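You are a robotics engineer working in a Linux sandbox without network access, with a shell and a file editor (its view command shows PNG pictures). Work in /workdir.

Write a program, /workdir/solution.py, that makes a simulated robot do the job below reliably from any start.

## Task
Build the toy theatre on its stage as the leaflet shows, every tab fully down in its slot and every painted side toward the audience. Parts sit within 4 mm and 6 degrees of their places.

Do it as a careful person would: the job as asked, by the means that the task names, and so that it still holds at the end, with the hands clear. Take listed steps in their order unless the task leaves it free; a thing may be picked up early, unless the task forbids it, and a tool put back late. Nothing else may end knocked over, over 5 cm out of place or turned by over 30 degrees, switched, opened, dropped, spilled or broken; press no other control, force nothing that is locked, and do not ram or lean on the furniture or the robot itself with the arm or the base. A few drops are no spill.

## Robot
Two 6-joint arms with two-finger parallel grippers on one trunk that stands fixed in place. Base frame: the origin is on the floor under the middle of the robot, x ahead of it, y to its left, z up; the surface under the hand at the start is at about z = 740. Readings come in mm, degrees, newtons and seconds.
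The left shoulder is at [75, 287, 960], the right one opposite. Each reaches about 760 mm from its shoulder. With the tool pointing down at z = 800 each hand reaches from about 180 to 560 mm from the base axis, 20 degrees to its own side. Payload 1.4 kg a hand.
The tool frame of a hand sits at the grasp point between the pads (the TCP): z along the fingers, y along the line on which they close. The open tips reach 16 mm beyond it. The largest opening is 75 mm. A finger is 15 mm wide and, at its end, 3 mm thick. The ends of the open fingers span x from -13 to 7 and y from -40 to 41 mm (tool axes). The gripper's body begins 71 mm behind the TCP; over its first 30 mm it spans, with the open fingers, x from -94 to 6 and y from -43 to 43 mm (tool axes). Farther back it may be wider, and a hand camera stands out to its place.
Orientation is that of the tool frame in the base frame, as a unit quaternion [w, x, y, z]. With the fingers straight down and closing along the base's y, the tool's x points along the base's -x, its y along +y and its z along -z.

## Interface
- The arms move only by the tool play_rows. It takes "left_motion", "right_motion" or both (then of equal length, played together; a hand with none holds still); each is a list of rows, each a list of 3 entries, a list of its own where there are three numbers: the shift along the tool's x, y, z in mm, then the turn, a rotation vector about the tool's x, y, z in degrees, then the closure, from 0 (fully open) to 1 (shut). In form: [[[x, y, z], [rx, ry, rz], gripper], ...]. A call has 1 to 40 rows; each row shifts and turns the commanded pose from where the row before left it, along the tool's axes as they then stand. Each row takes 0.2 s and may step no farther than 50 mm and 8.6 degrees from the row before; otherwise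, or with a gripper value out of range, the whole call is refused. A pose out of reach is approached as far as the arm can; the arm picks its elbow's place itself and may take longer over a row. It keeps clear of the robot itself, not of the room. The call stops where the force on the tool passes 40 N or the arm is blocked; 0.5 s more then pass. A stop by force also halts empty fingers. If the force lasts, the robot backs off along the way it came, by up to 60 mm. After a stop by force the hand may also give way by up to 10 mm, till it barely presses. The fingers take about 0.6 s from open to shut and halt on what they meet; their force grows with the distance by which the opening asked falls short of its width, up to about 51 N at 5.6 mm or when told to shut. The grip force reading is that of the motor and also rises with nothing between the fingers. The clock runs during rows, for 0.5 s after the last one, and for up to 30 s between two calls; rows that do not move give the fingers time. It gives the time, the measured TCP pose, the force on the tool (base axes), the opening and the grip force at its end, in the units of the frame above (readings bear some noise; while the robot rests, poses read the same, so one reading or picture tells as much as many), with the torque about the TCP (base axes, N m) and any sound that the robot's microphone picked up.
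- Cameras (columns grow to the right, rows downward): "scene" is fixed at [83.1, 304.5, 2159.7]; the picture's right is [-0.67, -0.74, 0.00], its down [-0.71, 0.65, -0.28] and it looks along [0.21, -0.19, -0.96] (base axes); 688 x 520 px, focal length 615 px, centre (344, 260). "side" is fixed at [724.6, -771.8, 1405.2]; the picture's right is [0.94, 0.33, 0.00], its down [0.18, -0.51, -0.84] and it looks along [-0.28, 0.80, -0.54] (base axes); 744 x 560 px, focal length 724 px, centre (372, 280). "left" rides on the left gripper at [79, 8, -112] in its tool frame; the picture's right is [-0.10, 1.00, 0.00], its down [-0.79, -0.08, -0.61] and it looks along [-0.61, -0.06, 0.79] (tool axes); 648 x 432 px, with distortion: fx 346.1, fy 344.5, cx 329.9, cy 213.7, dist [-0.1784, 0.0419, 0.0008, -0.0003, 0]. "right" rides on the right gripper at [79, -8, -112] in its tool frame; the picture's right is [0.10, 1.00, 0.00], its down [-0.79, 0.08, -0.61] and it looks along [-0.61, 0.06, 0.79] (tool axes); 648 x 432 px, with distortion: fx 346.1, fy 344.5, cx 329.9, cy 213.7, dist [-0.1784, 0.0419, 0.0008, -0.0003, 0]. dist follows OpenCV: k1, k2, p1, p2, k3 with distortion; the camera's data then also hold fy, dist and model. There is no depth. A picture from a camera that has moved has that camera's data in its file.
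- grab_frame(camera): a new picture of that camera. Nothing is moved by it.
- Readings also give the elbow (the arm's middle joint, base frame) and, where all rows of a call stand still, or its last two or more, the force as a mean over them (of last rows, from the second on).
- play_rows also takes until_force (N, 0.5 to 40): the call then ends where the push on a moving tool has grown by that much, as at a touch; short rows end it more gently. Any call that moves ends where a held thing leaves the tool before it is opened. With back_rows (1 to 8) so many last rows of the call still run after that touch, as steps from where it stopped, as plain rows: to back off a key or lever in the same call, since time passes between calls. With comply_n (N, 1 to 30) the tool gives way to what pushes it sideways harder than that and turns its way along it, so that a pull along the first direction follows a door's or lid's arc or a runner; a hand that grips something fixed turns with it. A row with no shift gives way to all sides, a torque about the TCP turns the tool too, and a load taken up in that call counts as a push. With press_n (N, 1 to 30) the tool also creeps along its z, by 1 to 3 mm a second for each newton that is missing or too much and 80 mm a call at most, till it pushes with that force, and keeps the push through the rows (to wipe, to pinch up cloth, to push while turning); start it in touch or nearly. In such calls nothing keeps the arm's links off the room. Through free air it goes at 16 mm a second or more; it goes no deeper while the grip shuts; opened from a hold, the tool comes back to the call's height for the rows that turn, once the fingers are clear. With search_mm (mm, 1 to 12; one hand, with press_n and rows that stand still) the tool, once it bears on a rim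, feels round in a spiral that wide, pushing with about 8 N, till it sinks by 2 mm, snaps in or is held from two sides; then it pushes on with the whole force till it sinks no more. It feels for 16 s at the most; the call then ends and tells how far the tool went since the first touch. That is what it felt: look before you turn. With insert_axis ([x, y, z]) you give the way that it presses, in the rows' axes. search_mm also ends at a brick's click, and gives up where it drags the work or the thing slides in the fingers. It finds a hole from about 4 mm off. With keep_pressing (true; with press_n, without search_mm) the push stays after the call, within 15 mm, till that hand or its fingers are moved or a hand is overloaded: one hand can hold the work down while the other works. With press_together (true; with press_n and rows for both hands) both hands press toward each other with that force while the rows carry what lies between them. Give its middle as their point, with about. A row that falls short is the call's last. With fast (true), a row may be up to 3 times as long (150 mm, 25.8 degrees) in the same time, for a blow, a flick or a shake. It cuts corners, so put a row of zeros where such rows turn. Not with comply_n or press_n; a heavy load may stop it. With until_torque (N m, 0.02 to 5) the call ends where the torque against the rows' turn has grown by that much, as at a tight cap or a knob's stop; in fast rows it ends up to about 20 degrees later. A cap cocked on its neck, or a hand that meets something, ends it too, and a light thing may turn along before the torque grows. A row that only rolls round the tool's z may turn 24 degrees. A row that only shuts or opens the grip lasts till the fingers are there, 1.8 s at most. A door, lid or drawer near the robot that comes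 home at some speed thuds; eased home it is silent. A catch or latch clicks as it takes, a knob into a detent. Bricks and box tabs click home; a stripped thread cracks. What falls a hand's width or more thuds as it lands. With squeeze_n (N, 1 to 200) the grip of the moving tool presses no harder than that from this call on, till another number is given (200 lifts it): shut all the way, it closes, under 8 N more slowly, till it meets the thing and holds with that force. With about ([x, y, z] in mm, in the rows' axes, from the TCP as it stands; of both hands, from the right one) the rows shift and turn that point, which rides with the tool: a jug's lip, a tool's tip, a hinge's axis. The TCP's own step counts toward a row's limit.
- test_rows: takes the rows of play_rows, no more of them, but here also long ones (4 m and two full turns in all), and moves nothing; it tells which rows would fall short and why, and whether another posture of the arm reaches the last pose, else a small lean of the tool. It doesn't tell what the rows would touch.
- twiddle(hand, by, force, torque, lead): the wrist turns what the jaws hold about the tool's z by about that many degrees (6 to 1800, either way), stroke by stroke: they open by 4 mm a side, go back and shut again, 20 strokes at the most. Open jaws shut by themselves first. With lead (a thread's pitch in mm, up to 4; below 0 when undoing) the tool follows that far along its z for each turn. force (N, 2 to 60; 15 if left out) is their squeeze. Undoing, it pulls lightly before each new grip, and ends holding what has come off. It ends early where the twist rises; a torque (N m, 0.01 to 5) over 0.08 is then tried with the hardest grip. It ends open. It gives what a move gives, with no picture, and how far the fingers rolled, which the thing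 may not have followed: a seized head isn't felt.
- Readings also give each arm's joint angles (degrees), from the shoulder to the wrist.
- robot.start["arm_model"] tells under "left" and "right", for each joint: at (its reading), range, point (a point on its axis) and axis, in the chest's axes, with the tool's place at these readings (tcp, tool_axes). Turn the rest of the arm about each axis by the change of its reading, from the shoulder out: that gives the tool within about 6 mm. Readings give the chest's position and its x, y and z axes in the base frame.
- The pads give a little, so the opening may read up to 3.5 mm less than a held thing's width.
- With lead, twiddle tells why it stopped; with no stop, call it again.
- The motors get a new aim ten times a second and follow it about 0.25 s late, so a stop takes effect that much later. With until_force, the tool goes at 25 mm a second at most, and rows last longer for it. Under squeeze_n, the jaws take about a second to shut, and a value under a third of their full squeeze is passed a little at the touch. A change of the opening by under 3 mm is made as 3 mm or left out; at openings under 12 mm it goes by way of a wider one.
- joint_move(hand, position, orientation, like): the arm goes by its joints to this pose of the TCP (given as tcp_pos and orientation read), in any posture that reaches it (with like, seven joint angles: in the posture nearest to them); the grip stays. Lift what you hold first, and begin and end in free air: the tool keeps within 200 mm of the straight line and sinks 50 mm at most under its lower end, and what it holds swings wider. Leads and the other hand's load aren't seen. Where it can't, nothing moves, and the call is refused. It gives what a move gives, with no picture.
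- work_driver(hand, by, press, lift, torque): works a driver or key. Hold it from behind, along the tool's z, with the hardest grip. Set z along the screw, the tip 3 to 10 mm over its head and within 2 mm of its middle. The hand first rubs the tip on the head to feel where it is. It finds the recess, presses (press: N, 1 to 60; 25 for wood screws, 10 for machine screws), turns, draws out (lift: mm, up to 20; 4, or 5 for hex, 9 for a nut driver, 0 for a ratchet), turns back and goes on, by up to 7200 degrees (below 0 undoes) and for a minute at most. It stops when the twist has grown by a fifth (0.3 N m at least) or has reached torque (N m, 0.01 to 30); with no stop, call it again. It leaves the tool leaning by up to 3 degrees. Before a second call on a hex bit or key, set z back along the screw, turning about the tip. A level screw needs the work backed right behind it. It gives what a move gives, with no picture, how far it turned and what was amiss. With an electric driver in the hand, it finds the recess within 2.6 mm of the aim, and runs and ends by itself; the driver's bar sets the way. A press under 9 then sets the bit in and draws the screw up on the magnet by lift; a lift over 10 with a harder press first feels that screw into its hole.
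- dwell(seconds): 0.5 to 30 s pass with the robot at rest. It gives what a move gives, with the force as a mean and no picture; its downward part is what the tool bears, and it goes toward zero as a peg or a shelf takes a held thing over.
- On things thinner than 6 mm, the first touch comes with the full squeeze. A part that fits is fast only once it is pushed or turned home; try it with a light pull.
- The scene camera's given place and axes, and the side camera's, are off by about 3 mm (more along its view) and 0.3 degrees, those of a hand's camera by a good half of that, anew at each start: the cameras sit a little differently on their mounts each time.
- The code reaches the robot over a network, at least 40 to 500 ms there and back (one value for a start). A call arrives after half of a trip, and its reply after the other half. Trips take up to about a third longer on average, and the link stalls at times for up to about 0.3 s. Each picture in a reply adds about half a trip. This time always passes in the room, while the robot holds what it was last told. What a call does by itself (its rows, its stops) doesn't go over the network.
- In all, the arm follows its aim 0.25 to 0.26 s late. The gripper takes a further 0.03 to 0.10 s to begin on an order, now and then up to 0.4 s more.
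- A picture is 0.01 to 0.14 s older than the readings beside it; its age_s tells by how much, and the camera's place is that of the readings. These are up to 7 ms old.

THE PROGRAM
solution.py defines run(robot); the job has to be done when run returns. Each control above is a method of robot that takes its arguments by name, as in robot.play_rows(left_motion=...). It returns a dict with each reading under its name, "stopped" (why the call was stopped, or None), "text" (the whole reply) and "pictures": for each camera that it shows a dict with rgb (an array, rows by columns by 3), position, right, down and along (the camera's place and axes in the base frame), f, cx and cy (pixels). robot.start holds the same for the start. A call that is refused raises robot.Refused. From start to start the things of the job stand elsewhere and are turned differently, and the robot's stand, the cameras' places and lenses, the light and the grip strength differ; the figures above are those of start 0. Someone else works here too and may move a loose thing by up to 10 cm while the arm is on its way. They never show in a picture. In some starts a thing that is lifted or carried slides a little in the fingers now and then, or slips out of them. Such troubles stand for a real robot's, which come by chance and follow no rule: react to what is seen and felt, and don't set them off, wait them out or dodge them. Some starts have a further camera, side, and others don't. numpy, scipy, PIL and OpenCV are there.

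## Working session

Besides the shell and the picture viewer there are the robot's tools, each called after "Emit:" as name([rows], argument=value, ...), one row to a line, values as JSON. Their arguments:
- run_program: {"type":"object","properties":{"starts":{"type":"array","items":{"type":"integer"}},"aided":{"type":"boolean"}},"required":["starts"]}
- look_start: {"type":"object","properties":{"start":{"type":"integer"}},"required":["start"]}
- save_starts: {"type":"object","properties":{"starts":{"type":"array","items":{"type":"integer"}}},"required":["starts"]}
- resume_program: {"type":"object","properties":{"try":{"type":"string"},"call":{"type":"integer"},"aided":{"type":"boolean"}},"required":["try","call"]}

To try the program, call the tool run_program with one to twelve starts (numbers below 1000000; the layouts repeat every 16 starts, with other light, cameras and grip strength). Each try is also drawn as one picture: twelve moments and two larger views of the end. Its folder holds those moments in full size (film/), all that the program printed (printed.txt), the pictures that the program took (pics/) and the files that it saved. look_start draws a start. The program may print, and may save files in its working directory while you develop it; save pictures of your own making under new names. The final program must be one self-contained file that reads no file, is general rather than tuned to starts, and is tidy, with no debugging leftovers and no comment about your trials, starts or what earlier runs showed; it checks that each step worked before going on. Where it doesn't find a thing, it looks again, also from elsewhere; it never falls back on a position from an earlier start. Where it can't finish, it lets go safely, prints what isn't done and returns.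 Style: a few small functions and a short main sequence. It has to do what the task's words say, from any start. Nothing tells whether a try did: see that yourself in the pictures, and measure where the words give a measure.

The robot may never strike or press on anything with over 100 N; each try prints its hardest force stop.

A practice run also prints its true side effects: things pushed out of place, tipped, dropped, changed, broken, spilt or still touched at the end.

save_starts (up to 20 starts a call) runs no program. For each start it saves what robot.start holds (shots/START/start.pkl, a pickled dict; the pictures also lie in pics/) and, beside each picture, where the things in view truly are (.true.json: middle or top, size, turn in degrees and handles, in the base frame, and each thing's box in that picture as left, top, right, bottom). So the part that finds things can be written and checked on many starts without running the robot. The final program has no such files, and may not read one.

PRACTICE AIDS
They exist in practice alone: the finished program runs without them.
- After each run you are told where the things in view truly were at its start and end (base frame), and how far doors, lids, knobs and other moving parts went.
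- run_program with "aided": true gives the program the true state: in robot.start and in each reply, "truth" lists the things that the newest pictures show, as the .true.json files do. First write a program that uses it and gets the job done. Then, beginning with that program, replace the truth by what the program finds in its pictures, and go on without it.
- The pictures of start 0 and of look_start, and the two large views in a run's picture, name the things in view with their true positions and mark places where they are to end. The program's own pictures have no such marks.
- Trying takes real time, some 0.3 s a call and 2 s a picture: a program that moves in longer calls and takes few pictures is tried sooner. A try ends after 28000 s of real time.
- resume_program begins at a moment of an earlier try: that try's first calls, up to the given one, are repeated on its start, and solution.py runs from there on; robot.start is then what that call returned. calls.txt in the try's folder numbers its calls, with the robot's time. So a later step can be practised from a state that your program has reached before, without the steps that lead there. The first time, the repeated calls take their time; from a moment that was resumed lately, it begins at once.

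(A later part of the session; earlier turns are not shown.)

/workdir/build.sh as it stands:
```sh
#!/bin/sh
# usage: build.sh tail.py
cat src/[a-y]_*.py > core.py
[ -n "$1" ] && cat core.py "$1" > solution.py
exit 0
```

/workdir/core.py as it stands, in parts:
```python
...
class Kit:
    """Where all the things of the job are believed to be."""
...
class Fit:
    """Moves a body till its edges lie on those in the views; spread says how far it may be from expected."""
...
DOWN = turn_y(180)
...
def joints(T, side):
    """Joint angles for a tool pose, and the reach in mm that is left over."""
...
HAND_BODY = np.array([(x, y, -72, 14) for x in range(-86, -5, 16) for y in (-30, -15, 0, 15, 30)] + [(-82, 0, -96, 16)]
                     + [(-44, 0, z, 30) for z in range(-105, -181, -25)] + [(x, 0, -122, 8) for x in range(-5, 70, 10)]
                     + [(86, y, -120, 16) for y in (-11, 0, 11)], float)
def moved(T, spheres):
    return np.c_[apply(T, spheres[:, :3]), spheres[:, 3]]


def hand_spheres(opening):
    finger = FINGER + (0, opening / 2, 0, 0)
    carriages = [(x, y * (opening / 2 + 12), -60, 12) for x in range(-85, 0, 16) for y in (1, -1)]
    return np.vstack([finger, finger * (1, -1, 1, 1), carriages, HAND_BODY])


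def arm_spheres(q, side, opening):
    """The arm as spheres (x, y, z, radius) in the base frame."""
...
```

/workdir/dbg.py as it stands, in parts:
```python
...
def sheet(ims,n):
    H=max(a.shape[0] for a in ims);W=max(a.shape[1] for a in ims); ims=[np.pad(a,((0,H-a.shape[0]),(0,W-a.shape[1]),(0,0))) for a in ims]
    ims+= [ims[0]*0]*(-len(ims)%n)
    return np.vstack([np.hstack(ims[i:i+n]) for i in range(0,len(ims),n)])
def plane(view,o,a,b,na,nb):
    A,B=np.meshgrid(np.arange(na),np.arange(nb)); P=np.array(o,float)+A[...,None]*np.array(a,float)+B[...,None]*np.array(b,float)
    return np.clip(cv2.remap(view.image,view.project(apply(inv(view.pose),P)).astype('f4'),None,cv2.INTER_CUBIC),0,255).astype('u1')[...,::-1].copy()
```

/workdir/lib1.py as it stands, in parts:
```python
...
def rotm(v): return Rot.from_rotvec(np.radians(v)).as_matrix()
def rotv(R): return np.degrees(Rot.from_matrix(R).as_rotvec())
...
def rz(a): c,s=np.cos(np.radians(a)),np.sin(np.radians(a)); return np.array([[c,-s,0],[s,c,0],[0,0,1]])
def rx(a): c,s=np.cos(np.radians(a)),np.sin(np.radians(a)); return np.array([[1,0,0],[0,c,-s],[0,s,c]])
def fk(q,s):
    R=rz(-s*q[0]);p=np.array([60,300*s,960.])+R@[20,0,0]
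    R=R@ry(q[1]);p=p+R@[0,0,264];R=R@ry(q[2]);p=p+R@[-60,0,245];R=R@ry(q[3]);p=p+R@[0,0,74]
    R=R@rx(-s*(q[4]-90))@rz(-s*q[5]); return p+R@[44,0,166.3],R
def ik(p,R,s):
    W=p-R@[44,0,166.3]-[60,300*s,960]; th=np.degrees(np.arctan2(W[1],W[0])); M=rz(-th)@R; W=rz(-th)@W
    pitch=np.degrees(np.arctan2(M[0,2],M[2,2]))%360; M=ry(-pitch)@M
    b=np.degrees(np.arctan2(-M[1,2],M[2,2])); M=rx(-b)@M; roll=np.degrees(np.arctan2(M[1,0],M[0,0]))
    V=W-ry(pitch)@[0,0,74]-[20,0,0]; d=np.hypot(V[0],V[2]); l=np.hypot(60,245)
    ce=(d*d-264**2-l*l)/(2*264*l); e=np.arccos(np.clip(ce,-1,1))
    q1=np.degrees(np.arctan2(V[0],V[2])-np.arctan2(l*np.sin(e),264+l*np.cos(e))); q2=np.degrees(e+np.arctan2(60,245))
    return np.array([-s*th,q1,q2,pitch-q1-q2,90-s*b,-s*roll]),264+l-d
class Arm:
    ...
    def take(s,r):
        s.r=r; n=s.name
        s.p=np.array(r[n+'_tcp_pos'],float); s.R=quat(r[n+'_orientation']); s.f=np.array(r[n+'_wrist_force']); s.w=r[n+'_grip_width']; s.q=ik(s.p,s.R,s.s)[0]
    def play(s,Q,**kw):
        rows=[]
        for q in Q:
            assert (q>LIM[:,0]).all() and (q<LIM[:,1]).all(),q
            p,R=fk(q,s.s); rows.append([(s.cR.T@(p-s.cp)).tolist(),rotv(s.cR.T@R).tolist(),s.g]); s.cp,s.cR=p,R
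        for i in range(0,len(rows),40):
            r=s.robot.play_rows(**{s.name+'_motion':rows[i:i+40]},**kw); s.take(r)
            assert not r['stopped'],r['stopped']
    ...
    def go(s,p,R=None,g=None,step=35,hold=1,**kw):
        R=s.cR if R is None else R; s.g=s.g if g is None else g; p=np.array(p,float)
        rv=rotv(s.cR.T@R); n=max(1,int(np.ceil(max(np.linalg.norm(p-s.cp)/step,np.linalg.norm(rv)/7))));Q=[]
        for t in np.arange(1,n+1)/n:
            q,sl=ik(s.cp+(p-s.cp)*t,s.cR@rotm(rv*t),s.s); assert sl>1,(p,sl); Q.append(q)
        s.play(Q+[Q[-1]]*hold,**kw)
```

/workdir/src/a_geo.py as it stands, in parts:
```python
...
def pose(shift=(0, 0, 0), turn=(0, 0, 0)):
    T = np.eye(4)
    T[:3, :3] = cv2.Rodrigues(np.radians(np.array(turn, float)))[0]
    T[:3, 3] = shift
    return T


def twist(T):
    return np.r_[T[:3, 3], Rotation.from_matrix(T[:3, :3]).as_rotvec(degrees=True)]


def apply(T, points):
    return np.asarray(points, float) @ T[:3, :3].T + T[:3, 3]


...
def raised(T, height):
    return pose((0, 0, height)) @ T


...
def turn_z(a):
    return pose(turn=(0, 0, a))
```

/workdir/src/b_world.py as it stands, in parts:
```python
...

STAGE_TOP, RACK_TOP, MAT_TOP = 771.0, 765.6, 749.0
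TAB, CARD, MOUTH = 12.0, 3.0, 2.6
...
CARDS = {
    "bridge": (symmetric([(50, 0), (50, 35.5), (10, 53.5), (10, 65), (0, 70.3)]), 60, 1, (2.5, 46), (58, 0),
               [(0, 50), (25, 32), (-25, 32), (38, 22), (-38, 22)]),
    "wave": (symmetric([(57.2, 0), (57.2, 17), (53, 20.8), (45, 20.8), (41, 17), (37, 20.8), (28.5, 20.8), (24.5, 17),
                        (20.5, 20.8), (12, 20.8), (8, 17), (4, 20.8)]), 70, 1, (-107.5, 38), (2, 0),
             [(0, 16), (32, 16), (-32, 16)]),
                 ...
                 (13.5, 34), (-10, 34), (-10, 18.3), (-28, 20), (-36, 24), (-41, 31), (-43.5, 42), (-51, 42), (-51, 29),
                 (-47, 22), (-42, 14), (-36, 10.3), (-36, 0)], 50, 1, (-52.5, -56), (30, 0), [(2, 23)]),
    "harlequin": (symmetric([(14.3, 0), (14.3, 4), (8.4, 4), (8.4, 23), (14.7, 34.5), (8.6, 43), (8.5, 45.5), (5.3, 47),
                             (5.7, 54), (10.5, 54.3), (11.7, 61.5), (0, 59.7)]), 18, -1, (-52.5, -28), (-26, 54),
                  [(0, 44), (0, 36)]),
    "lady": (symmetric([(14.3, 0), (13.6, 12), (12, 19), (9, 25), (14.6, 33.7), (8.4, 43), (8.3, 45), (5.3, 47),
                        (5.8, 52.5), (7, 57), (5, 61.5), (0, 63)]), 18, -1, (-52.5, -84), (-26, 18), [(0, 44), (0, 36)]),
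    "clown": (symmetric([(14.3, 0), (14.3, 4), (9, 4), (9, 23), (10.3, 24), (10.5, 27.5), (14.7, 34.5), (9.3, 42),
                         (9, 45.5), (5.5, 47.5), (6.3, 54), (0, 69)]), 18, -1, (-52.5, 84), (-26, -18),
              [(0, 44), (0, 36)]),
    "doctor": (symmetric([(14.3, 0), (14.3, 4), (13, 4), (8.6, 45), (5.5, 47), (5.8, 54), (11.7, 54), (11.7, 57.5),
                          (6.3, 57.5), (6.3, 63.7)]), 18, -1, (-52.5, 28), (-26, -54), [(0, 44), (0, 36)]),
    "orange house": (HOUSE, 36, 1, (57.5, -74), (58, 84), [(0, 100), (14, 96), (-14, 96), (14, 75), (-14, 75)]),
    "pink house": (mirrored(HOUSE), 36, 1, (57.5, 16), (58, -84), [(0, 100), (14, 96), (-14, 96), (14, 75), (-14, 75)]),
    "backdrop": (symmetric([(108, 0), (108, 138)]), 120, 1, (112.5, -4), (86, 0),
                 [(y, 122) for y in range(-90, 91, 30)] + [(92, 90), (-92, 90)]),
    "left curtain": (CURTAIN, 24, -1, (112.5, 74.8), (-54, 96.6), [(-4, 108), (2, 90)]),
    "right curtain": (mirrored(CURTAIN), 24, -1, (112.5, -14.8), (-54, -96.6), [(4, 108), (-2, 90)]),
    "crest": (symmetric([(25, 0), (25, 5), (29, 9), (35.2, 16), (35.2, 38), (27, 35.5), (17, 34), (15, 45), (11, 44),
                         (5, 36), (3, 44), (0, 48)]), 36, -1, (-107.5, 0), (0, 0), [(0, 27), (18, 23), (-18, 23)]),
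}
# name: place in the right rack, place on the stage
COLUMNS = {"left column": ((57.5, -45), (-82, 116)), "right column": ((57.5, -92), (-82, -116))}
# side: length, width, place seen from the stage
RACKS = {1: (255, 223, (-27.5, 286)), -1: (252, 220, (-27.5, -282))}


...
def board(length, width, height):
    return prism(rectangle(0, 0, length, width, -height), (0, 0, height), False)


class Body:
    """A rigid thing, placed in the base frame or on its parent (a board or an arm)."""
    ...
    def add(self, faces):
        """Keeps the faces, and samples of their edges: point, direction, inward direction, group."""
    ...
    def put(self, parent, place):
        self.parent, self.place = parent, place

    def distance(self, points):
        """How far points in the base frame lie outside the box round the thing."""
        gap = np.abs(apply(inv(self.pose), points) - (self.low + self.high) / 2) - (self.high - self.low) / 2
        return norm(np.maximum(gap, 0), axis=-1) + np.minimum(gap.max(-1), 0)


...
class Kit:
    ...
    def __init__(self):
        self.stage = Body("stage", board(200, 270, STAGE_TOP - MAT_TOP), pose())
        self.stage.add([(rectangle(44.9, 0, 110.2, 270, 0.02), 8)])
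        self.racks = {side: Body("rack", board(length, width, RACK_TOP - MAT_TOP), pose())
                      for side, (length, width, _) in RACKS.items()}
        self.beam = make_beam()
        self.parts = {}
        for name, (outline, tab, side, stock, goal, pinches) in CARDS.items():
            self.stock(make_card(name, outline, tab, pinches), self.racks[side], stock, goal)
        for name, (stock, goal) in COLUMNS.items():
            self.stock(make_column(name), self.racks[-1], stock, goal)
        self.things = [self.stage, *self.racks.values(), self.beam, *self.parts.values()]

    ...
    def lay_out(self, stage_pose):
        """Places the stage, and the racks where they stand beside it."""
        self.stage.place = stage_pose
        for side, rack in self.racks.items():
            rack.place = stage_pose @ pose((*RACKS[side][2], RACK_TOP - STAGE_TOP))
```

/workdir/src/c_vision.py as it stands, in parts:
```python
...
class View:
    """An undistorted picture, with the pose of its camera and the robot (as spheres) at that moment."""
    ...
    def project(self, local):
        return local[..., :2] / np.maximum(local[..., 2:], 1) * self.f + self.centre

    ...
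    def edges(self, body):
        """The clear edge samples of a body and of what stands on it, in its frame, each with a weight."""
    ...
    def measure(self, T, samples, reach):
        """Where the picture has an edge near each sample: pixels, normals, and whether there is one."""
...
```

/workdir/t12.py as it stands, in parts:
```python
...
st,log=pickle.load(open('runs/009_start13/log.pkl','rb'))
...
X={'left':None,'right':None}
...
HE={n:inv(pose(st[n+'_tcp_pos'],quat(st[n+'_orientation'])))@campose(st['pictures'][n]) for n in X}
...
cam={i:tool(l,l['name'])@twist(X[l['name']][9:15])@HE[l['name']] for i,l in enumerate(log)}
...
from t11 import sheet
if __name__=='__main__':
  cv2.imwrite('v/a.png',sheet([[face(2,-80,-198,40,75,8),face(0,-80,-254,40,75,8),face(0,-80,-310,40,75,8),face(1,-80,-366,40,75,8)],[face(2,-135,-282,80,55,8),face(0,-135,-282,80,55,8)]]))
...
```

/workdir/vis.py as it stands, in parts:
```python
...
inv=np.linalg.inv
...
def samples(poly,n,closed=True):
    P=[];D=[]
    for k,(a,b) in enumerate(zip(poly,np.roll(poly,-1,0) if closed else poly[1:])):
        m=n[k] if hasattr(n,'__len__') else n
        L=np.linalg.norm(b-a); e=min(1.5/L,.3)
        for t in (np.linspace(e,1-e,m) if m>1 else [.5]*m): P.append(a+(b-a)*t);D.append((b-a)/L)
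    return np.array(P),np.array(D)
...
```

View /workdir/v/a.png

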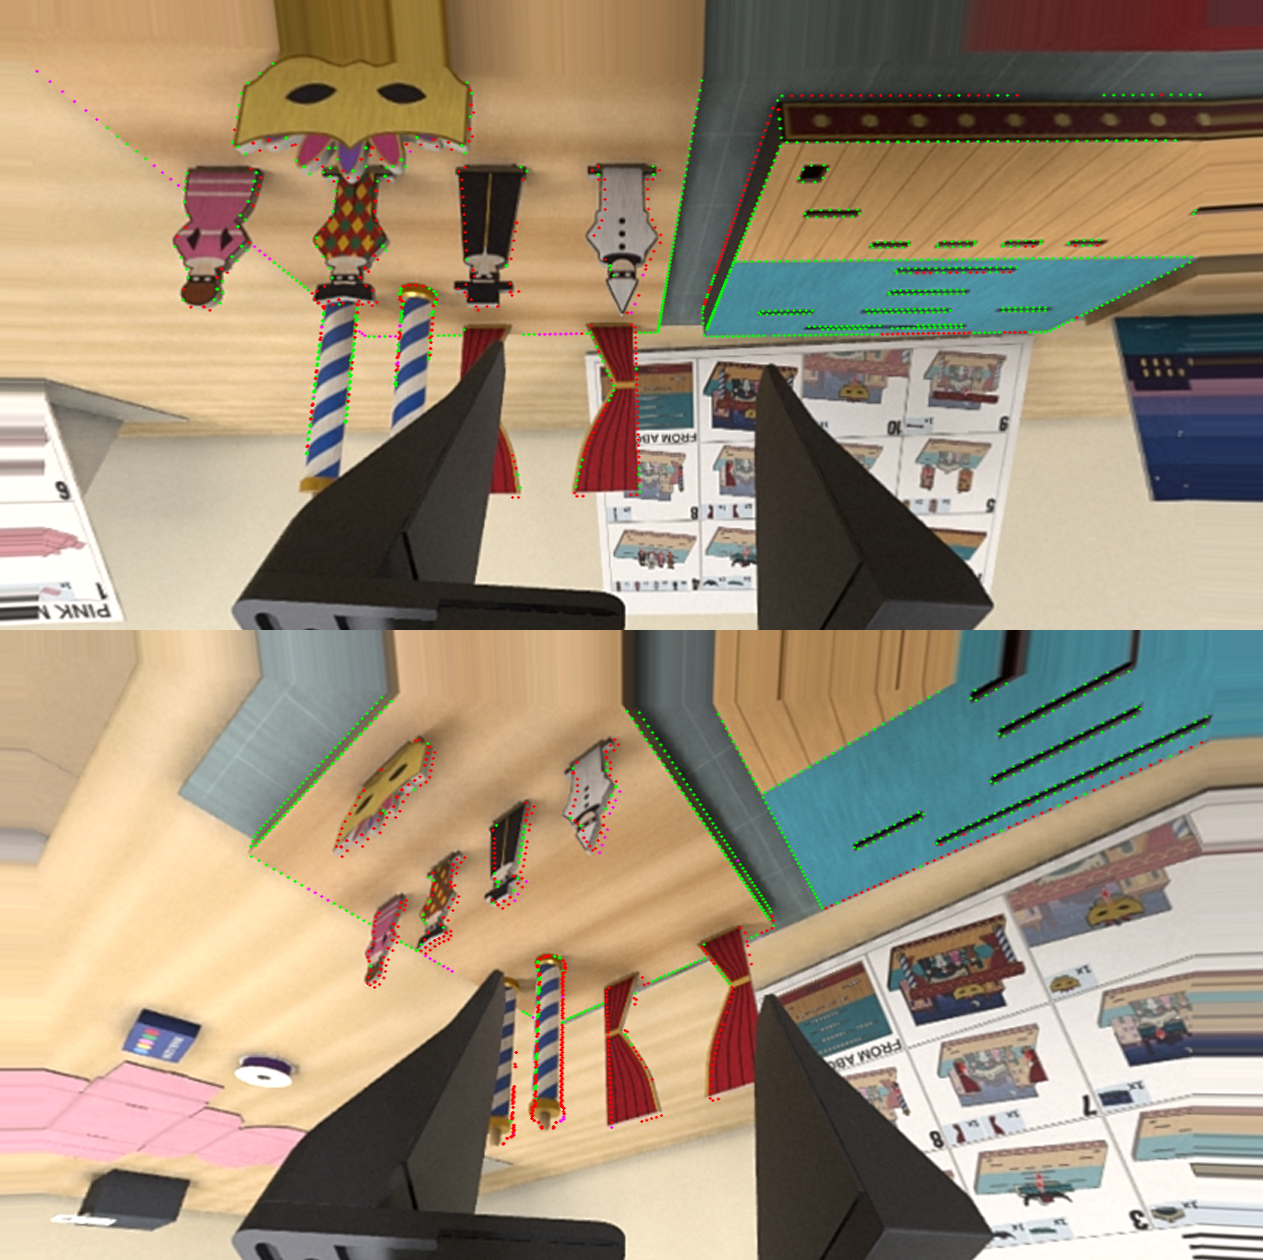

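```bash
cd /workdir; cat > t15.py <<'E'
from dbg import *
import t12,t11
kit=Kit(); kit.beam.place=pose((0,0,-500)); kit.lay_out(pose())
kit.stage.samples=kit.stage.samples[kit.stage.samples[:,2]>-.1]
V=[]
for l,C in [(t12.log[i],t12.cam[i]) for i in range(8)]+[(t11.log[i],t11.cam[i]) for i in (0,1,2,3,4,5,14,15,16,17,18,19,21,22,23,24,25,37)]:
    v=View(l['pic'],C,kit.things,moved(C@inv(t12.HE[l['name']]),hand_spheres(75))); kit.stage.place=pose()
    f=Fit([v],kit.stage,pose(),(4,4,4,1,1,1)); v.pose=inv(kit.stage.place)@C
    if f.count>150 and f.share>.7: V.append(v)
kit.stage.place=pose(); print(len(V))
def refine(name,x,make):
    for reach in (7,5,3,2,2):
        b=make(x); things=[b]+[t for t in kit.things if t.name!=name]
        obs=[]
        for v in V:
            v.things=things; s=v.edges(b)
            s=s[s[:,10]==1]
            if len(s): 
                m,n,ok=v.measure(inv(v.pose)@b.pose,s,reach); obs.append((v,(s[ok,:3]-b.low)/(b.high-b.low),m[ok],n[ok]))
        def f(x):
            lo=np.array([-x[0]/2,-x[1]/2,-x[2]]);hi=np.array([x[0]/2,x[1]/2,0]);T=pose(x[3:6],(0,0,x[6]))
            return np.concatenate([((v.project(apply(inv(v.pose)@T,lo+u*(hi-lo)))-m)*n).sum(1) for v,u,m,n in obs])
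        s=least_squares(f,x,loss='cauchy',f_scale=reach/6); x=s.x
    print(name,x,len(s.fun),np.median(abs(s.fun)))
mk=lambda x:Body('b',board(*x[:3]),pose(x[3:6],(0,0,x[6])))
refine('stage',np.array([200,270,19,0,0,0,0.]),mk)
refine('rack',np.array([255,223,14,-27.5,286,-5.4,0.]),mk)
refine('rack',np.array([252,220,14,-27.5,-282,-5.4,0.]),mk)
for n,p in kit.parts.items():
    for v in V: v.things=kit.things
    e=p.place; f=Fit(V,p,e,(3,3,3,.01,2,.3)); print(n,p.pose[:3,3],twist(inv(e)@p.place)[3:],int(f.count),round(f.share,2),f.doubt)
pickle.dump(V,open('views13.pkl','wb'))
E
python3 t15.py | tail -19
```

```text
25
stage [200.01 270.03  18.61   0.06   0.02  -0.04   0.  ] 5663 0.13303114678331887
rack [256.17 224.45  16.57 -25.27 282.39  -5.15   0.06] 2418 0.17770210390421914
rack [ 255.92  223.6    16.61  -25.25 -281.79   -4.89   -0.05] 3070 0.19862323900956003
bridge [-25.33 332.29  -4.38] [-0.   -0.12  0.17] 539 0.75 [0.1  0.07 0.1  0.01 0.11 0.08]
wave [-134.95  324.35   -7.67] [ 0.   -0.89 -0.14] 229 0.53 [0.1  0.1  0.14 0.01 0.32 0.08]
gondola [-80.29 230.08  -5.14] [ 0.    0.14 -0.03] 747 0.76 [0.05 0.06 0.07 0.01 0.12 0.05]
harlequin [ -80.33 -309.67   -4.98] [ 0.   -0.04 -0.01] 384 0.66 [0.1  0.07 0.08 0.01 0.12 0.2 ]
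lady [ -80.47 -365.84   -4.62] [ 0.   -0.16 -0.13] 306 0.63 [0.1  0.09 0.1  0.01 0.12 0.2 ]
clown [ -79.87 -198.55   -5.14] [-0.   -0.66  0.12] 454 0.68 [0.08 0.05 0.1  0.01 0.11 0.2 ]
doctor [ -80.19 -254.3    -5.15] [ 0.   -0.33 -0.25] 394 0.76 [0.09 0.06 0.1  0.01 0.13 0.2 ]
orange house [ 30.01 212.21  -5.72] [-0.   -0.09  0.15] 777 0.78 [0.08 0.05 0.11 0.01 0.06 0.08]
pink house [ 29.89 302.18  -5.12] [ 0.   -0.16  0.13] 732 0.8 [0.09 0.05 0.12 0.01 0.07 0.11]
backdrop [ 85.09 282.34  -4.63] [0.   1.46 0.03] 1228 0.88 [0.1  0.08 0.06 0.01 0.04 0.03]
left curtain [  84.43 -206.91   -5.23] [-0.01  0.36 -0.3 ] 856 0.78 [0.12 0.05 0.09 0.01 0.08 0.18]
right curtain [  85.27 -297.05   -4.83] [ 0.   -0.63  0.39] 518 0.63 [0.14 0.1  0.1  0.01 0.08 0.17]
crest [-135.2  -281.52   -4.9 ] [-0.   -0.18 -0.04] 381 0.6 [0.1  0.05 0.08 0.01 0.16 0.07]
left column [  29.84 -327.07   -4.75] [ 0.   -0.09  0.02] 1361 0.62 [0.07 0.05 0.07 0.01 0.05 0.27]
right column [  29.68 -373.67   -4.6 ] [-0.   -0.37 -0.02] 1300 0.58 [0.07 0.05 0.07 0.01 0.05 0.27]
```

```bash
cd /workdir; python3 - <<'E'
import re
s=open('src/b_world.py').read()
for a,b in [('(2.5, 46)','(0, 50)'),('(-107.5, 38)','(-110, 42)'),('(-52.5, -56)','(-55, -52)'),('(-52.5, -28)','(-55, -28)'),('(-52.5, -84)','(-55, -84)'),('(-52.5, 84)','(-55, 84)'),('(-52.5, 28)','(-55, 28)'),
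 ('(57.5, -74)','(55, -70)'),('(57.5, 16)','(55, 20)'),('(112.5, -4)','(110, 0)'),('(112.5, 74.8)','(110, 75)'),('(112.5, -14.8)','(110, -15)'),('(-107.5, 0)','(-110, 0)'),('(57.5, -45)','(55, -45)'),('(57.5, -92)','(55, -92)'),
 ('''# side: length, width, place seen from the stage
RACKS = {1: (255, 223, (-27.5, 286)), -1: (252, 220, (-27.5, -282))}
''',''),('771.0, 765.6, 749.0','771.0, 766.0, 749.0'),('board(200, 270, STAGE_TOP - MAT_TOP)','board(200, 270, 18.6)'),
 ('''{side: Body("rack", board(length, width, RACK_TOP - MAT_TOP), pose())
                      for side, (length, width, _) in RACKS.items()}''','''{side: Body("rack", board(256, 224, 16.6), pose()) for side in (1, -1)}'''),
 ('pose((*RACKS[side][2], RACK_TOP - STAGE_TOP))','pose((-25, 282 * side, RACK_TOP - STAGE_TOP))')]:
    assert a in s,a; s=s.replace(a,b)
open('src/b_world.py','w').write(s)
E
./build.sh; cat > t16.py <<'E'
from dbg import *
import sys
LIM=np.array([[-148,173],[-88,118],[2,175],[-88,88],[2,178],[-118,118.]])
LAY=[(485,40),(388,21),(490,-4),(392,112),(388,46),(446,-85),(429,57),(480,154),(484,132),(439,-2),(523,52),(439,112),(529,111),(431,18),(386,22),(377,71)]
ORDER=["bridge","gondola","wave","harlequin","lady","clown","doctor","orange house","pink house","backdrop","left curtain","right curtain","left column","right column"]
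def ok(T,side,slack=10):
    q,s=joints(T,side); return q if s>slack and (q>LIM[:,0]+5).all() and (q<LIM[:,1]-5).all() else None
def grip(p,tilt,roll): return pose((0,*p),(tilt,0,0))@turn_z(90*roll)@DOWN@pose((1,0,-5))
def usable(part,P,G,side,obst):
    T=P@G; q=ok(T,side)
    if q is None or ok(raised(T,28),side,4) is None or ok(T@pose((0,0,-45)),side,4) is None: return False
    for w in (part.thickness,part.thickness+14):
        S=arm_spheres(q,side,w)
        if min((o.distance(S[:,:3])-S[:,3]).min() for o in obst)<4: return False
    return True
def options(kit,part,P,obst,sides=(1,-1)):
    r=set()
    for side in sides:
      for roll in (1,-1):
        for tilt in range(-80,81,10):
          for p in part.pinches:
            G=grip(p,tilt,roll); B=apply(G,HAND_BODY[:,:3]); o=part.parent,part.place; part.put(None,pose()); d=(part.distance(B)-HAND_BODY[:,3]).min(); part.put(*o)
            if d>4 and usable(part,P,G,side,obst): r.add((side,roll,tilt,p))
    return r
if __name__=='__main__':
  for li in map(int,sys.argv[1:]):
    x,y=LAY[li]; print('layout',li,x,y)
    kit=Kit(); kit.beam.place=pose((0,0,-500))
    table=Body('t',board(1000,3000,30),pose((x+260,0,749)))
    for n in ORDER:
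        part=kit.parts[n]; obst=[t for t in kit.things if t is not part]+[table]; src={};dst={}
        for d in (0,20,40,60,80,100):
            kit.lay_out(pose((x-d,y,771))); src[d]=options(kit,part,part.pose,obst)
            if d<=60: dst[d]=options(kit,part,kit.stage.pose@part.goal[1],obst)
        line=[]
        for ds in dst:
            need=[dr for dr in src if src[dr]&dst[ds]]
            line.append('%s'%(need[0] if need else '-'))
        c=src[40]&dst[20]
        print('  %-14s'%n,'rack drag needed at stage drag 0/20/40/60:',line,'| pick from',min([d for d in src if src[d]],default='-'),'put from',min([d for d in dst if dst[d]],default='-'),min(c,key=lambda o:abs(o[2])) if c else '')
        part.put(*part.goal)
E
time python3 t16.py 12 10 7 2 5 15
```

```text
layout 12 529 111
  bridge         rack drag needed at stage drag 0/20/40/60: ['-', '20', '0', '0'] | pick from 0 put from 0 (1, 1, -10, (25, 32))
  gondola        rack drag needed at stage drag 0/20/40/60: ['-', '-', '-', '-'] | pick from 0 put from - 
  wave           rack drag needed at stage drag 0/20/40/60: ['0', '0', '0', '0'] | pick from 0 put from 0 (1, -1, 0, (32, 16))
  harlequin      rack drag needed at stage drag 0/20/40/60: ['0', '0', '0', '0'] | pick from 0 put from 0 (1, -1, -40, (0, 36))
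  lady           rack drag needed at stage drag 0/20/40/60: ['0', '0', '0', '0'] | pick from 0 put from 0 (-1, 1, 40, (0, 36))
  clown          rack drag needed at stage drag 0/20/40/60: ['0', '0', '0', '0'] | pick from 0 put from 0 (1, -1, -20, (0, 44))
  doctor         rack drag needed at stage drag 0/20/40/60: ['0', '0', '0', '0'] | pick from 0 put from 0 (-1, 1, 30, (0, 36))
  orange house   rack drag needed at stage drag 0/20/40/60: ['-', '-', '20', '20'] | pick from 20 put from 40 
  pink house     rack drag needed at stage drag 0/20/40/60: ['-', '-', '-', '80'] | pick from 0 put from 20 
  backdrop       rack drag needed at stage drag 0/20/40/60: ['-', '-', '-', '-'] | pick from 60 put from 60 
  left curtain   rack drag needed at stage drag 0/20/40/60: ['40', '40', '40', '40'] | pick from 40 put from 0 (-1, 1, 60, (-4, 108))
  right curtain  rack drag needed at stage drag 0/20/40/60: ['60', '60', '60', '60'] | pick from 60 put from 0 
  left column    rack drag needed at stage drag 0/20/40/60: ['-', '-', '-', '-'] | pick from 20 put from 60 
  right column   rack drag needed at stage drag 0/20/40/60: ['-', '-', '-', '-'] | pick from 20 put from 0 
layout 10 523 52
  bridge         rack drag needed at stage drag 0/20/40/60: ['40', '0', '0', '0'] | pick from 0 put from 0 (1, 1, -10, (38, 22))
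  gondola        rack drag needed at stage drag 0/20/40/60: ['-', '-', '-', '-'] | pick from 0 put from - 
  wave           rack drag needed at stage drag 0/20/40/60: ['0', '0', '0', '0'] | pick from 0 put from 0 (1, -1, 0, (32, 16))
  harlequin      rack drag needed at stage drag 0/20/40/60: ['0', '0', '0', '0'] | pick from 0 put from 0 (-1, 1, 40, (0, 36))
  lady           rack drag needed at stage drag 0/20/40/60: ['0', '0', '0', '0'] | pick from 0 put from 0 (-1, 1, 30, (0, 36))
  clown          rack drag needed at stage drag 0/20/40/60: ['0', '0', '0', '0'] | pick from 0 put from 0 (-1, 1, 30, (0, 36))
  doctor         rack drag needed at stage drag 0/20/40/60: ['0', '0', '0', '0'] | pick from 0 put from 0 (-1, 1, 30, (0, 36))
  orange house   rack drag needed at stage drag 0/20/40/60: ['-', '-', '0', '0'] | pick from 0 put from 20 
  pink house     rack drag needed at stage drag 0/20/40/60: ['-', '-', '-', '-'] | pick from 0 put from 0 
  backdrop       rack drag needed at stage drag 0/20/40/60: ['-', '-', '-', '-'] | pick from 80 put from 40 
  left curtain   rack drag needed at stage drag 0/20/40/60: ['40', '40', '40', '40'] | pick from 40 put from 0 (-1, 1, 40, (2, 90))
  right curtain  rack drag needed at stage drag 0/20/40/60: ['80', '80', '80', '80'] | pick from 80 put from 0 
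  left column    rack drag needed at stage drag 0/20/40/60: ['-', '-', '-', '-'] | pick from 20 put from 0 
  right column   rack drag needed at stage drag 0/20/40/60: ['-', '-', '-', '-'] | pick from 20 put from 0 
layout 7 480 154
  bridge         rack drag needed at stage drag 0/20/40/60: ['0', '0', '0', '0'] | pick from 0 put from 0 (1, -1, 0, (-38, 22))
  gondola        rack drag needed at stage drag 0/20/40/60: ['-', '-', '-', '-'] | pick from 0 put from - 
  wave           rack drag needed at stage drag 0/20/40/60: ['0', '0', '0', '0'] | pick from 0 put from 0 (1, 1, 0, (32, 16))
  harlequin      rack drag needed at stage drag 0/20/40/60: ['0', '0', '0', '0'] | pick from 0 put from 0 (1, -1, -20, (0, 44))
  lady           rack drag needed at stage drag 0/20/40/60: ['0', '0', '0', '0'] | pick from 0 put from 0 (-1, 1, 40, (0, 36))
  clown          rack drag needed at stage drag 0/20/40/60: ['0', '0', '0', '0'] | pick from 0 put from 0 (1, -1, 0, (0, 36))
  doctor         rack drag needed at stage drag 0/20/40/60: ['0', '0', '0', '0'] | pick from 0 put from 0 (1, -1, -10, (0, 36))
  orange house   rack drag needed at stage drag 0/20/40/60: ['0', '0', '0', '0'] | pick from 0 put from 0 (1, -1, 0, (0, 100))
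  pink house     rack drag needed at stage drag 0/20/40/60: ['40', '20', '0', '0'] | pick from 0 put from 0 (1, 1, 0, (14, 75))
  backdrop       rack drag needed at stage drag 0/20/40/60: ['-', '-', '100', '80'] | pick from 20 put from 20 
  left curtain   rack drag needed at stage drag 0/20/40/60: ['0', '0', '0', '0'] | pick from 0 put from 0 (-1, 1, 50, (2, 90))
  right curtain  rack drag needed at stage drag 0/20/40/60: ['0', '0', '0', '0'] | pick from 0 put from 0 (-1, 1, 10, (-2, 90))
  left column    rack drag needed at stage drag 0/20/40/60: ['-', '-', '-', '-'] | pick from 0 put from - 
  right column   rack drag needed at stage drag 0/20/40/60: ['-', '-', '-', '-'] | pick from 0 put from 0 
layout 2 490 -4
  bridge         rack drag needed at stage drag 0/20/40/60: ['0', '0', '0', '0'] | pick from 0 put from 0 (1, 1, -10, (38, 22))
  gondola        rack drag needed at stage drag 0/20/40/60: ['-', '-', '-', '-'] | pick from 0 put from - 
  wave           rack drag needed at stage drag 0/20/40/60: ['-', '0', '0', '0'] | pick from 0 put from 20 (1, -1, 0, (32, 16))
  harlequin      rack drag needed at stage drag 0/20/40/60: ['0', '0', '0', '0'] | pick from 0 put from 0 (-1, 1, 20, (0, 36))
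  lady           rack drag needed at stage drag 0/20/40/60: ['0', '0', '0', '0'] | pick from 0 put from 0 (-1, 1, 20, (0, 44))
  clown          rack drag needed at stage drag 0/20/40/60: ['0', '0', '0', '0'] | pick from 0 put from 0 (-1, 1, 30, (0, 36))
  doctor         rack drag needed at stage drag 0/20/40/60: ['0', '0', '0', '0'] | pick from 0 put from 0 (-1, -1, 20, (0, 36))
  orange house   rack drag needed at stage drag 0/20/40/60: ['0', '0', '0', '0'] | pick from 0 put from 0 (1, 1, -10, (0, 100))
  pink house     rack drag needed at stage drag 0/20/40/60: ['100', '100', '100', '100'] | pick from 0 put from 0 
  backdrop       rack drag needed at stage drag 0/20/40/60: ['-', '-', '100', '80'] | pick from 40 put from 0 
  left curtain   rack drag needed at stage drag 0/20/40/60: ['40', '40', '40', '40'] | pick from 40 put from 0 (-1, 1, 20, (2, 90))
  right curtain  rack drag needed at stage drag 0/20/40/60: ['40', '40', '40', '40'] | pick from 40 put from 0 (-1, 1, 0, (-2, 90))
  left column    rack drag needed at stage drag 0/20/40/60: ['100', '100', '100', '100'] | pick from 0 put from 0 
  right column   rack drag needed at stage drag 0/20/40/60: ['-', '-', '-', '-'] | pick from 0 put from 0 
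layout 5 446 -85
  bridge         rack drag needed at stage drag 0/20/40/60: ['0', '0', '0', '0'] | pick from 0 put from 0 (1, -1, -40, (-25, 32))
  gondola        rack drag needed at stage drag 0/20/40/60: ['-', '-', '-', '-'] | pick from 0 put from - 
  wave           rack drag needed at stage drag 0/20/40/60: ['-', '-', '-', '0'] | pick from 0 put from 0 
  harlequin      rack drag needed at stage drag 0/20/40/60: ['0', '0', '0', '0'] | pick from 0 put from 0 (-1, 1, 0, (0, 36))
  lady           rack drag needed at stage drag 0/20/40/60: ['0', '0', '0', '0'] | pick from 0 put from 0 (-1, -1, 20, (0, 36))
  clown          rack drag needed at stage drag 0/20/40/60: ['0', '0', '0', '0'] | pick from 0 put from 0 (-1, 1, 30, (0, 36))
  doctor         rack drag needed at stage drag 0/20/40/60: ['0', '0', '0', '0'] | pick from 0 put from 0 (-1, -1, 0, (0, 36))
  orange house   rack drag needed at stage drag 0/20/40/60: ['0', '0', '0', '0'] | pick from 0 put from 0 (1, -1, -20, (14, 96))
  pink house     rack drag needed at stage drag 0/20/40/60: ['0', '0', '0', '0'] | pick from 0 put from 0 (-1, 1, 50, (-14, 75))
  backdrop       rack drag needed at stage drag 0/20/40/60: ['40', '20', '20', '0'] | pick from 0 put from 0 (1, -1, -40, (60, 122))
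  left curtain   rack drag needed at stage drag 0/20/40/60: ['0', '0', '0', '0'] | pick from 0 put from 0 (-1, 1, 0, (2, 90))
  right curtain  rack drag needed at stage drag 0/20/40/60: ['0', '0', '0', '0'] | pick from 0 put from 0 (-1, 1, 0, (-2, 90))
  left column    rack drag needed at stage drag 0/20/40/60: ['-', '-', '-', '-'] | pick from 0 put from 0 
  right column   rack drag needed at stage drag 0/20/40/60: ['-', '-', '-', '-'] | pick from 0 put from 20 
layout 15 377 71
  bridge         rack drag needed at stage drag 0/20/40/60: ['0', '0', '0', '0'] | pick from 0 put from 0 (1, -1, 0, (-38, 22))
  gondola        rack drag needed at stage drag 0/20/40/60: ['-', '-', '-', '-'] | pick from 0 put from - 
  wave           rack drag needed at stage drag 0/20/40/60: ['0', '0', '0', '0'] | pick from 0 put from 0 (1, -1, 0, (0, 16))
  harlequin      rack drag needed at stage drag 0/20/40/60: ['0', '0', '0', '0'] | pick from 0 put from 0 (-1, 1, 10, (0, 44))
  lady           rack drag needed at stage drag 0/20/40/60: ['0', '0', '0', '0'] | pick from 0 put from 0 (-1, 1, 20, (0, 44))
  clown          rack drag needed at stage drag 0/20/40/60: ['0', '0', '0', '0'] | pick from 0 put from 0 (1, -1, 0, (0, 36))
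  doctor         rack drag needed at stage drag 0/20/40/60: ['0', '0', '0', '0'] | pick from 0 put from 0 (-1, 1, 30, (0, 36))
  orange house   rack drag needed at stage drag 0/20/40/60: ['0', '0', '0', '0'] | pick from 0 put from 0 (1, -1, 0, (0, 100))
  pink house     rack drag needed at stage drag 0/20/40/60: ['0', '0', '0', '0'] | pick from 0 put from 0 (1, -1, -10, (-14, 75))
  backdrop       rack drag needed at stage drag 0/20/40/60: ['0', '0', '0', '0'] | pick from 0 put from 0 (1, -1, 0, (90, 122))
  left curtain   rack drag needed at stage drag 0/20/40/60: ['0', '0', '0', '0'] | pick from 0 put from 0 (-1, 1, 20, (-4, 108))
  right curtain  rack drag needed at stage drag 0/20/40/60: ['0', '0', '0', '0'] | pick from 0 put from 0 (-1, 1, 0, (-2, 90))
  left column    rack drag needed at stage drag 0/20/40/60: ['-', '-', '-', '-'] | pick from 0 put from 0 
  right column   rack drag needed at stage drag 0/20/40/60: ['-', '-', '-', '-'] | pick from 0 put from 0 
real	1m36.308s
user	1m36.375s
sys	0m0.051s
```

```bash
cd /workdir
cat > t17.py <<'E'
from dbg import *
import t12
st,log=pickle.load(open('runs/008_start13/log.pkl','rb'))
HE=t12.twist(t12.X['left'][9:15])@t12.HE['left']; print(t12.X['left'],twist(HE))
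ims=[]
for i in (13,11):
    v=View(log[i]['pic'],HE,[],np.zeros((0,4))); print(log[i]['L'][2])
    im=cv2.convertScaleAbs(plane(v,[6.5,-40,25],[0,1/8,0],[0,0,-1/8],640,760),alpha=2.2)
    for y in range(-40,41,5):
        cv2.putText(im,str(y),((y+40)*8-8,12),0,.35,(0,255,255))
        for z in range(20,-70,-5): cv2.circle(im,((y+40)*8,(25-z)*8),1,(0,255,255),-1); cv2.putText(im,str(z),(0,(25-z)*8+4),0,.35,(0,255,255))
    ims.append(im)
cv2.imwrite('v/a.png',sheet(ims,2))
E
python3 t17.py | tail -3
python3 - <<'E'
s=open('/workdir/lib1.py').read()
s=s.replace("""            p,R=fk(q,s.s); rows.append([(s.cR.T@(p-s.cp)).tolist(),rotv(s.cR.T@R).tolist(),s.g]); s.cp,s.cR=p,R
""","""            p1,R1=fk(q,s.s); p0,R0=s.cp,s.cR; rv=rotv(R0.T@R1); n=max(1,int(np.ceil(max(np.linalg.norm(p1-p0)/48,np.linalg.norm(rv)/8.3))))
            for t in np.arange(1,n+1)/n:
                p,R=p0+(p1-p0)*t,R0@rotm(rv*t); rows.append([(s.cR.T@(p-s.cp)).tolist(),rotv(s.cR.T@R).tolist(),s.g]); s.cp,s.cR=p,R
""")
open('/workdir/lib1.py','w').write(s)
E
cat > e10.py <<'E'
def run(robot):
    L=Arm(robot,'left');Rr=Arm(robot,'right')
    Rr.go([280,-400,1000]); L.go([350,100,950])
    B=np.array([.3,.8,.65,.35,.5,.5]); rs=np.random.RandomState(0)
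    for p0,R0 in (([450,50,850],rx(-20)@rz(-90)@DOWN),([330,110,840],rx(-5)@rz(-90)@DOWN),([500,0,880],rx(-45)@rz(-90)@DOWN)):
        p0=np.array(p0,float); L.go(p0+[0,0,30],R0)
        for n,amp in ((4,.5),(7,.5),(4,1.0)):
          for k in range(4):
            p=p0+rs.randn(3)*[1,1,0]; Q=lambda h:ik(p+[0,0,h],R0,1)[0]
            sg=np.sign(Q(0)-Q(5)+[1e-3,0,0,0,1e-3,1e-3])
            rows=[Q(15)-sg*(B+amp)]*3+[Q(15*(1-t))+sg*(B-amp*max(0,1-1.6*t)) for t in np.arange(1,n+1)/n]
            L.play(rows); a=(L.p-p,L.q-Q(0))
            L.play([Q(-4)+sg*B,Q(-8)+sg*B])
            print(n,amp,a[0],a[1],'then',L.p-p+[0,0,8]-a[0])
        print(sg,Q(0)-Q(10))
    L.go([400,18,850],DOWN); L.go([400,18,805],step=10); print(L.p,L.f)
    for rows,kw in (([[[0,0,0],[0,0,0],0]]*8,dict(press_n=15)),([[[4,0,0],[0,0,0],0]]*10,dict(press_n=15))):
        r=robot.play_rows(left_motion=rows,**kw); L.take(r); print(L.p,L.f,r['stopped'],r['text'][:300].replace('\n',' | '))
    r=robot.play_rows(left_motion=[[[0,0,-20],[0,0,0],0]]*4); L.take(r); print(L.p)
E
cat lib1.py e10.py > solution.py
```

```text
[-1.68  1.04  0.49 -0.9   0.42 -0.21  1.27 -0.34  1.94 -0.91  1.57  0.03  0.17 -0.15 -0.03] [  79.44    9.45 -112.21  -28.49  -31.62   91.68]
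4.0
15.1
```

View /workdir/v/a.png

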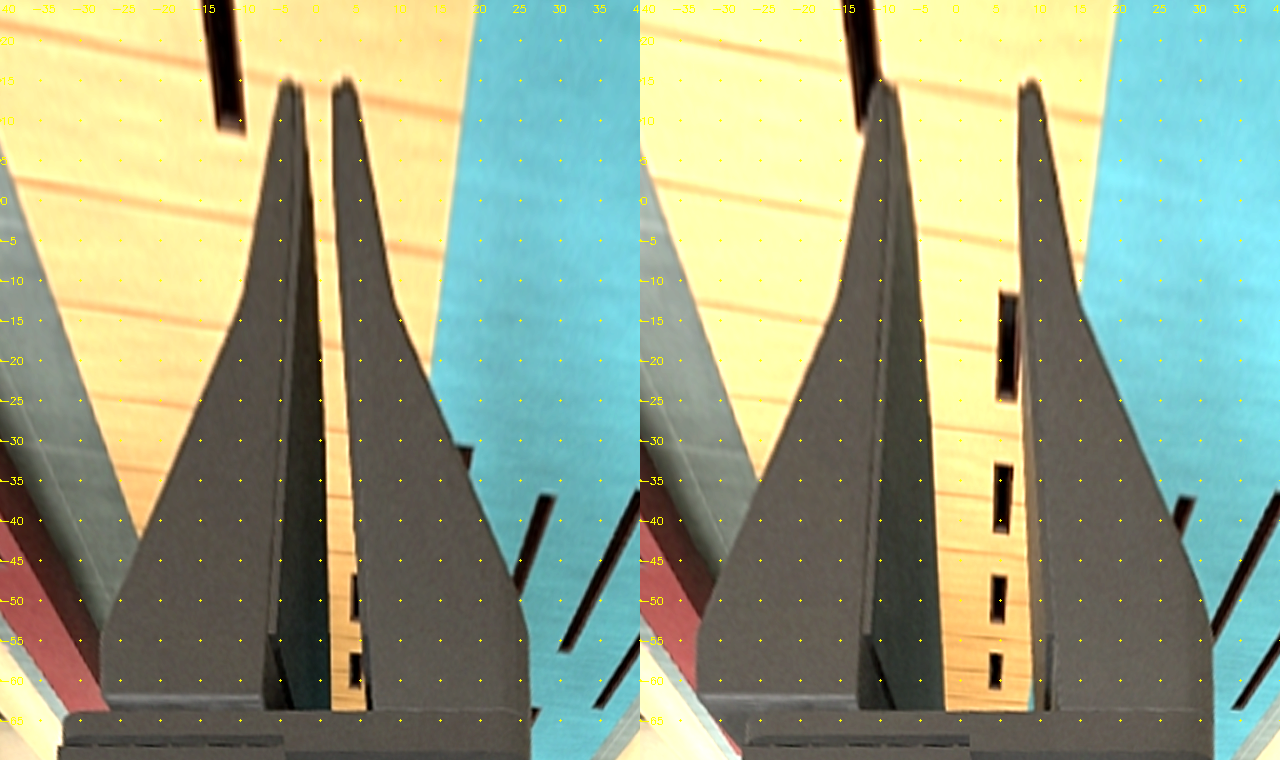

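Emit:
run_program(starts=[13])

```text
start 13: the program ran to its end; ended at 142 s after 82 calls; force stops 0; side effects: none; picture: runs/010_start13/film.png
truly, at the start (base frame, mm): toy stage middle [431.0, 18.0, 760.0], turned -91.0 degrees; cream bridge middle [411.0, 351.0, 795.0], turned -91.0 degrees; black gondola middle [354.0, 249.0, 781.0], turned -91.0 degrees; teal wave strip middle [300.0, 344.0, 771.0], turned -91.0 degrees; red harlequin figure middle [346.0, -291.0, 791.0], turned -91.0 degrees; pink lady figure middle [345.0, -347.0, 791.0], turned -91.0 degrees; white clown figure middle [348.0, -179.0, 794.0], turned -91.0 degrees; black doctor figure middle [347.0, -235.0, 792.0], turned -91.0 degrees; orange house middle [464.0, 230.0, 822.0], turned -91.0 degrees; pink house middle [465.0, 320.0, 822.0], turned -91.0 degrees; blue backdrop middle [522.0, 299.0, 829.0], turned -91.0 degrees; left red curtain middle [512.0, -195.0, 822.0], turned -91.0 degrees; right red curtain middle [511.0, -275.0, 822.0], turned -91.0 degrees; gold mask crest middle [291.0, -262.0, 784.0], turned -91.0 degrees; striped column middle [456.0, -309.0, 829.0], turned -91.0 degrees; striped column middle [455.0, -356.0, 829.0], turned -91.0 degrees
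truly, at the end (base frame, mm): toy stage middle [431.0, 18.0, 760.0], turned -91.0 degrees; cream bridge middle [411.0, 351.0, 795.0], turned -91.0 degrees; black gondola middle [354.0, 249.0, 781.0], turned -91.0 degrees; teal wave strip middle [300.0, 344.0, 771.0], turned -91.0 degrees; red harlequin figure middle [346.0, -291.0, 791.0], turned -91.0 degrees; pink lady figure middle [345.0, -347.0, 791.0], turned -91.0 degrees; white clown figure middle [348.0, -179.0, 794.0], turned -91.0 degrees; black doctor figure middle [347.0, -235.0, 792.0], turned -91.0 degrees; orange house middle [464.0, 230.0, 822.0], turned -91.0 degrees; pink house middle [465.0, 320.0, 822.0], turned -91.0 degrees; blue backdrop middle [522.0, 299.0, 829.0], turned -91.0 degrees; left red curtain middle [512.0, -195.0, 822.0], turned -91.0 degrees; right red curtain middle [511.0, -275.0, 822.0], turned -91.0 degrees; gold mask crest middle [291.0, -262.0, 784.0], turned -91.0 degrees; striped column middle [456.0, -309.0, 829.0], turned -91.0 degrees; striped column middle [455.0, -356.0, 829.0], turned -91.0 degrees
61 -1.5 ] [0.25 0.22 0.13 0.04 0.38 0.31] then [ 0.4 -0.2  0.1]
7 0.5 [-1.37  0.87 -0.7 ] [ 0.15 -0.08  0.33 -0.07  0.24  0.06] then [ 0.1 -0.2 -0.9]
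7 0.5 [-0.9   1.43 -1.3 ] [0.02 0.21 0.08 0.11 0.26 0.24] then [-0.1 -0.1  0. ]
4 1.0 [-0.63  1.36 -0.9 ] [ 0.04  0.27 -0.1   0.37  0.26 -0.23] then [ 0.2 -0.3 -0.1]
4 1.0 [-0.87  1.62 -2.1 ] [-0.04  0.35  0.09  0.11  0.15 -0.14] then [ 0.2 -0.8  0.7]
4 1.0 [-0.47  1.34 -2.  ] [-0.01  0.16  0.33 -0.3   0.23  0.05] then [ 0.2 -0.3 -0.4]
4 1.0 [-1.05  0.37 -1.8 ] [ 0.18  0.26  0.14 -0.1   0.25  0.24] then [ 0.3 -0.3 -0.1]
[ 1.  1.  1. -1.  1.  1.] [ 0.    1.    1.11 -2.11  0.    0.  ]
4 0.5 [-0.24 -0.57 -2.2 ] [ 0.12  0.23  0.02 -0.17  0.21  0.22] then [0.  0.1 1. ]
4 0.5 [-0.32  0.47 -0.8 ] [ 0.02  0.16 -0.22  0.35  0.19  0.05] then [-0.3 -0.6 -1. ]
4 0.5 [ 0.31 -0.16 -0.7 ] [ 0.07  0.12 -0.13  0.03  0.24  0.01] then [-1.   0.  -0.7]
4 0.5 [ 0.9  -0.37  0.1 ] [ 0.07  0.36 -0.79  0.58  0.26 -0.05] then [-0.3  0.2 -0.8]
7 0.5 [ 0.81 -0.7   0.  ] [ 0.09  0.55 -1.11  0.86  0.18 -0.07] then [-0.1 -0.1 -0.3]
7 0.5 [ 0.18 -0.73 -1.7 ] [ 0.12  0.32 -0.26  0.02  0.21  0.21] then [-0.7  0.1  1. ]
7 0.5 [ 0.2  -0.12 -1.  ] [ 0.02  0.41 -0.59  0.51  0.04 -0.03] then [-0.6  0.5 -0.6]
7 0.5 [ 0.12  0.24 -1.6 ] [ 0.03  0.47 -0.65  0.66  0.18 -0.19] then [ 0.1 -0.4  0.3]
4 1.0 [ 0.09 -0.29 -0.4 ] [ 0.04  0.33 -0.58  0.49  0.09  0.2 ] then [-0.3 -0.5 -0.3]
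4 1.0 [-0.3  -0.48 -1.2 ] [ 0.18  0.43 -0.72  0.68  0.44  0.2 ] then [0.4 0.3 1.3]
4 1.0 [ 0.57 -0.57 -1.2 ] [ 0.1   0.28 -0.3   0.09  0.22 -0.15] then [-0.4 -0.1  0.4]
4 1.0 [-0.84 -0.39 -0.6 ] [ 0.15  0.24 -0.46  0.6   0.27  0.04] then [ 1.3 -1.  -0.2]
[ 1.  1.  1. -1.  1.  1.] [ 0.    0.43  1.54 -1.97  0.    0.  ]
[404.5  16.6 813.7] [1.  0.1 1.5]
[405.2  15.7 786.4] [ 3.4 -0.8  9.5] None time: 138.4 | left_tcp_pos: [405.2, 15.7, 786.4] | left_orientation: [0.006, 0.005, 1.0, -0.006] | left_wrist_force: [3.4, -0.8, 9.5] | left_mean force: [0.98, -0.41, 5.8] | left_moment: [0.28, 0.03, -0.01] | left_grip_width: 74.9 | left_finger_force: 0.1 | left_joint angles: [36.1, 56.2, 0.0, 66.1, 56.9, 89.8, 35.
[400.9  13.8 786.9] [ 6.3 -0.1 17.1] None time: 141.0 | left_tcp_pos: [400.9, 13.8, 786.9] | left_orientation: [0.068, 0.004, 0.998, -0.013] | left_wrist_force: [6.3, -0.1, 17.1] | left_moment: [0.69, 0.18, -0.21] | left_grip_width: 74.9 | left_finger_force: 0.1 | left_joint angles: [37.9, 49.0, 0.0, 78.6, 45.3, 93.5, 37.2] | left_elbow: [233.1, 165.0, 113
[360.5  23.4 811.4]
```

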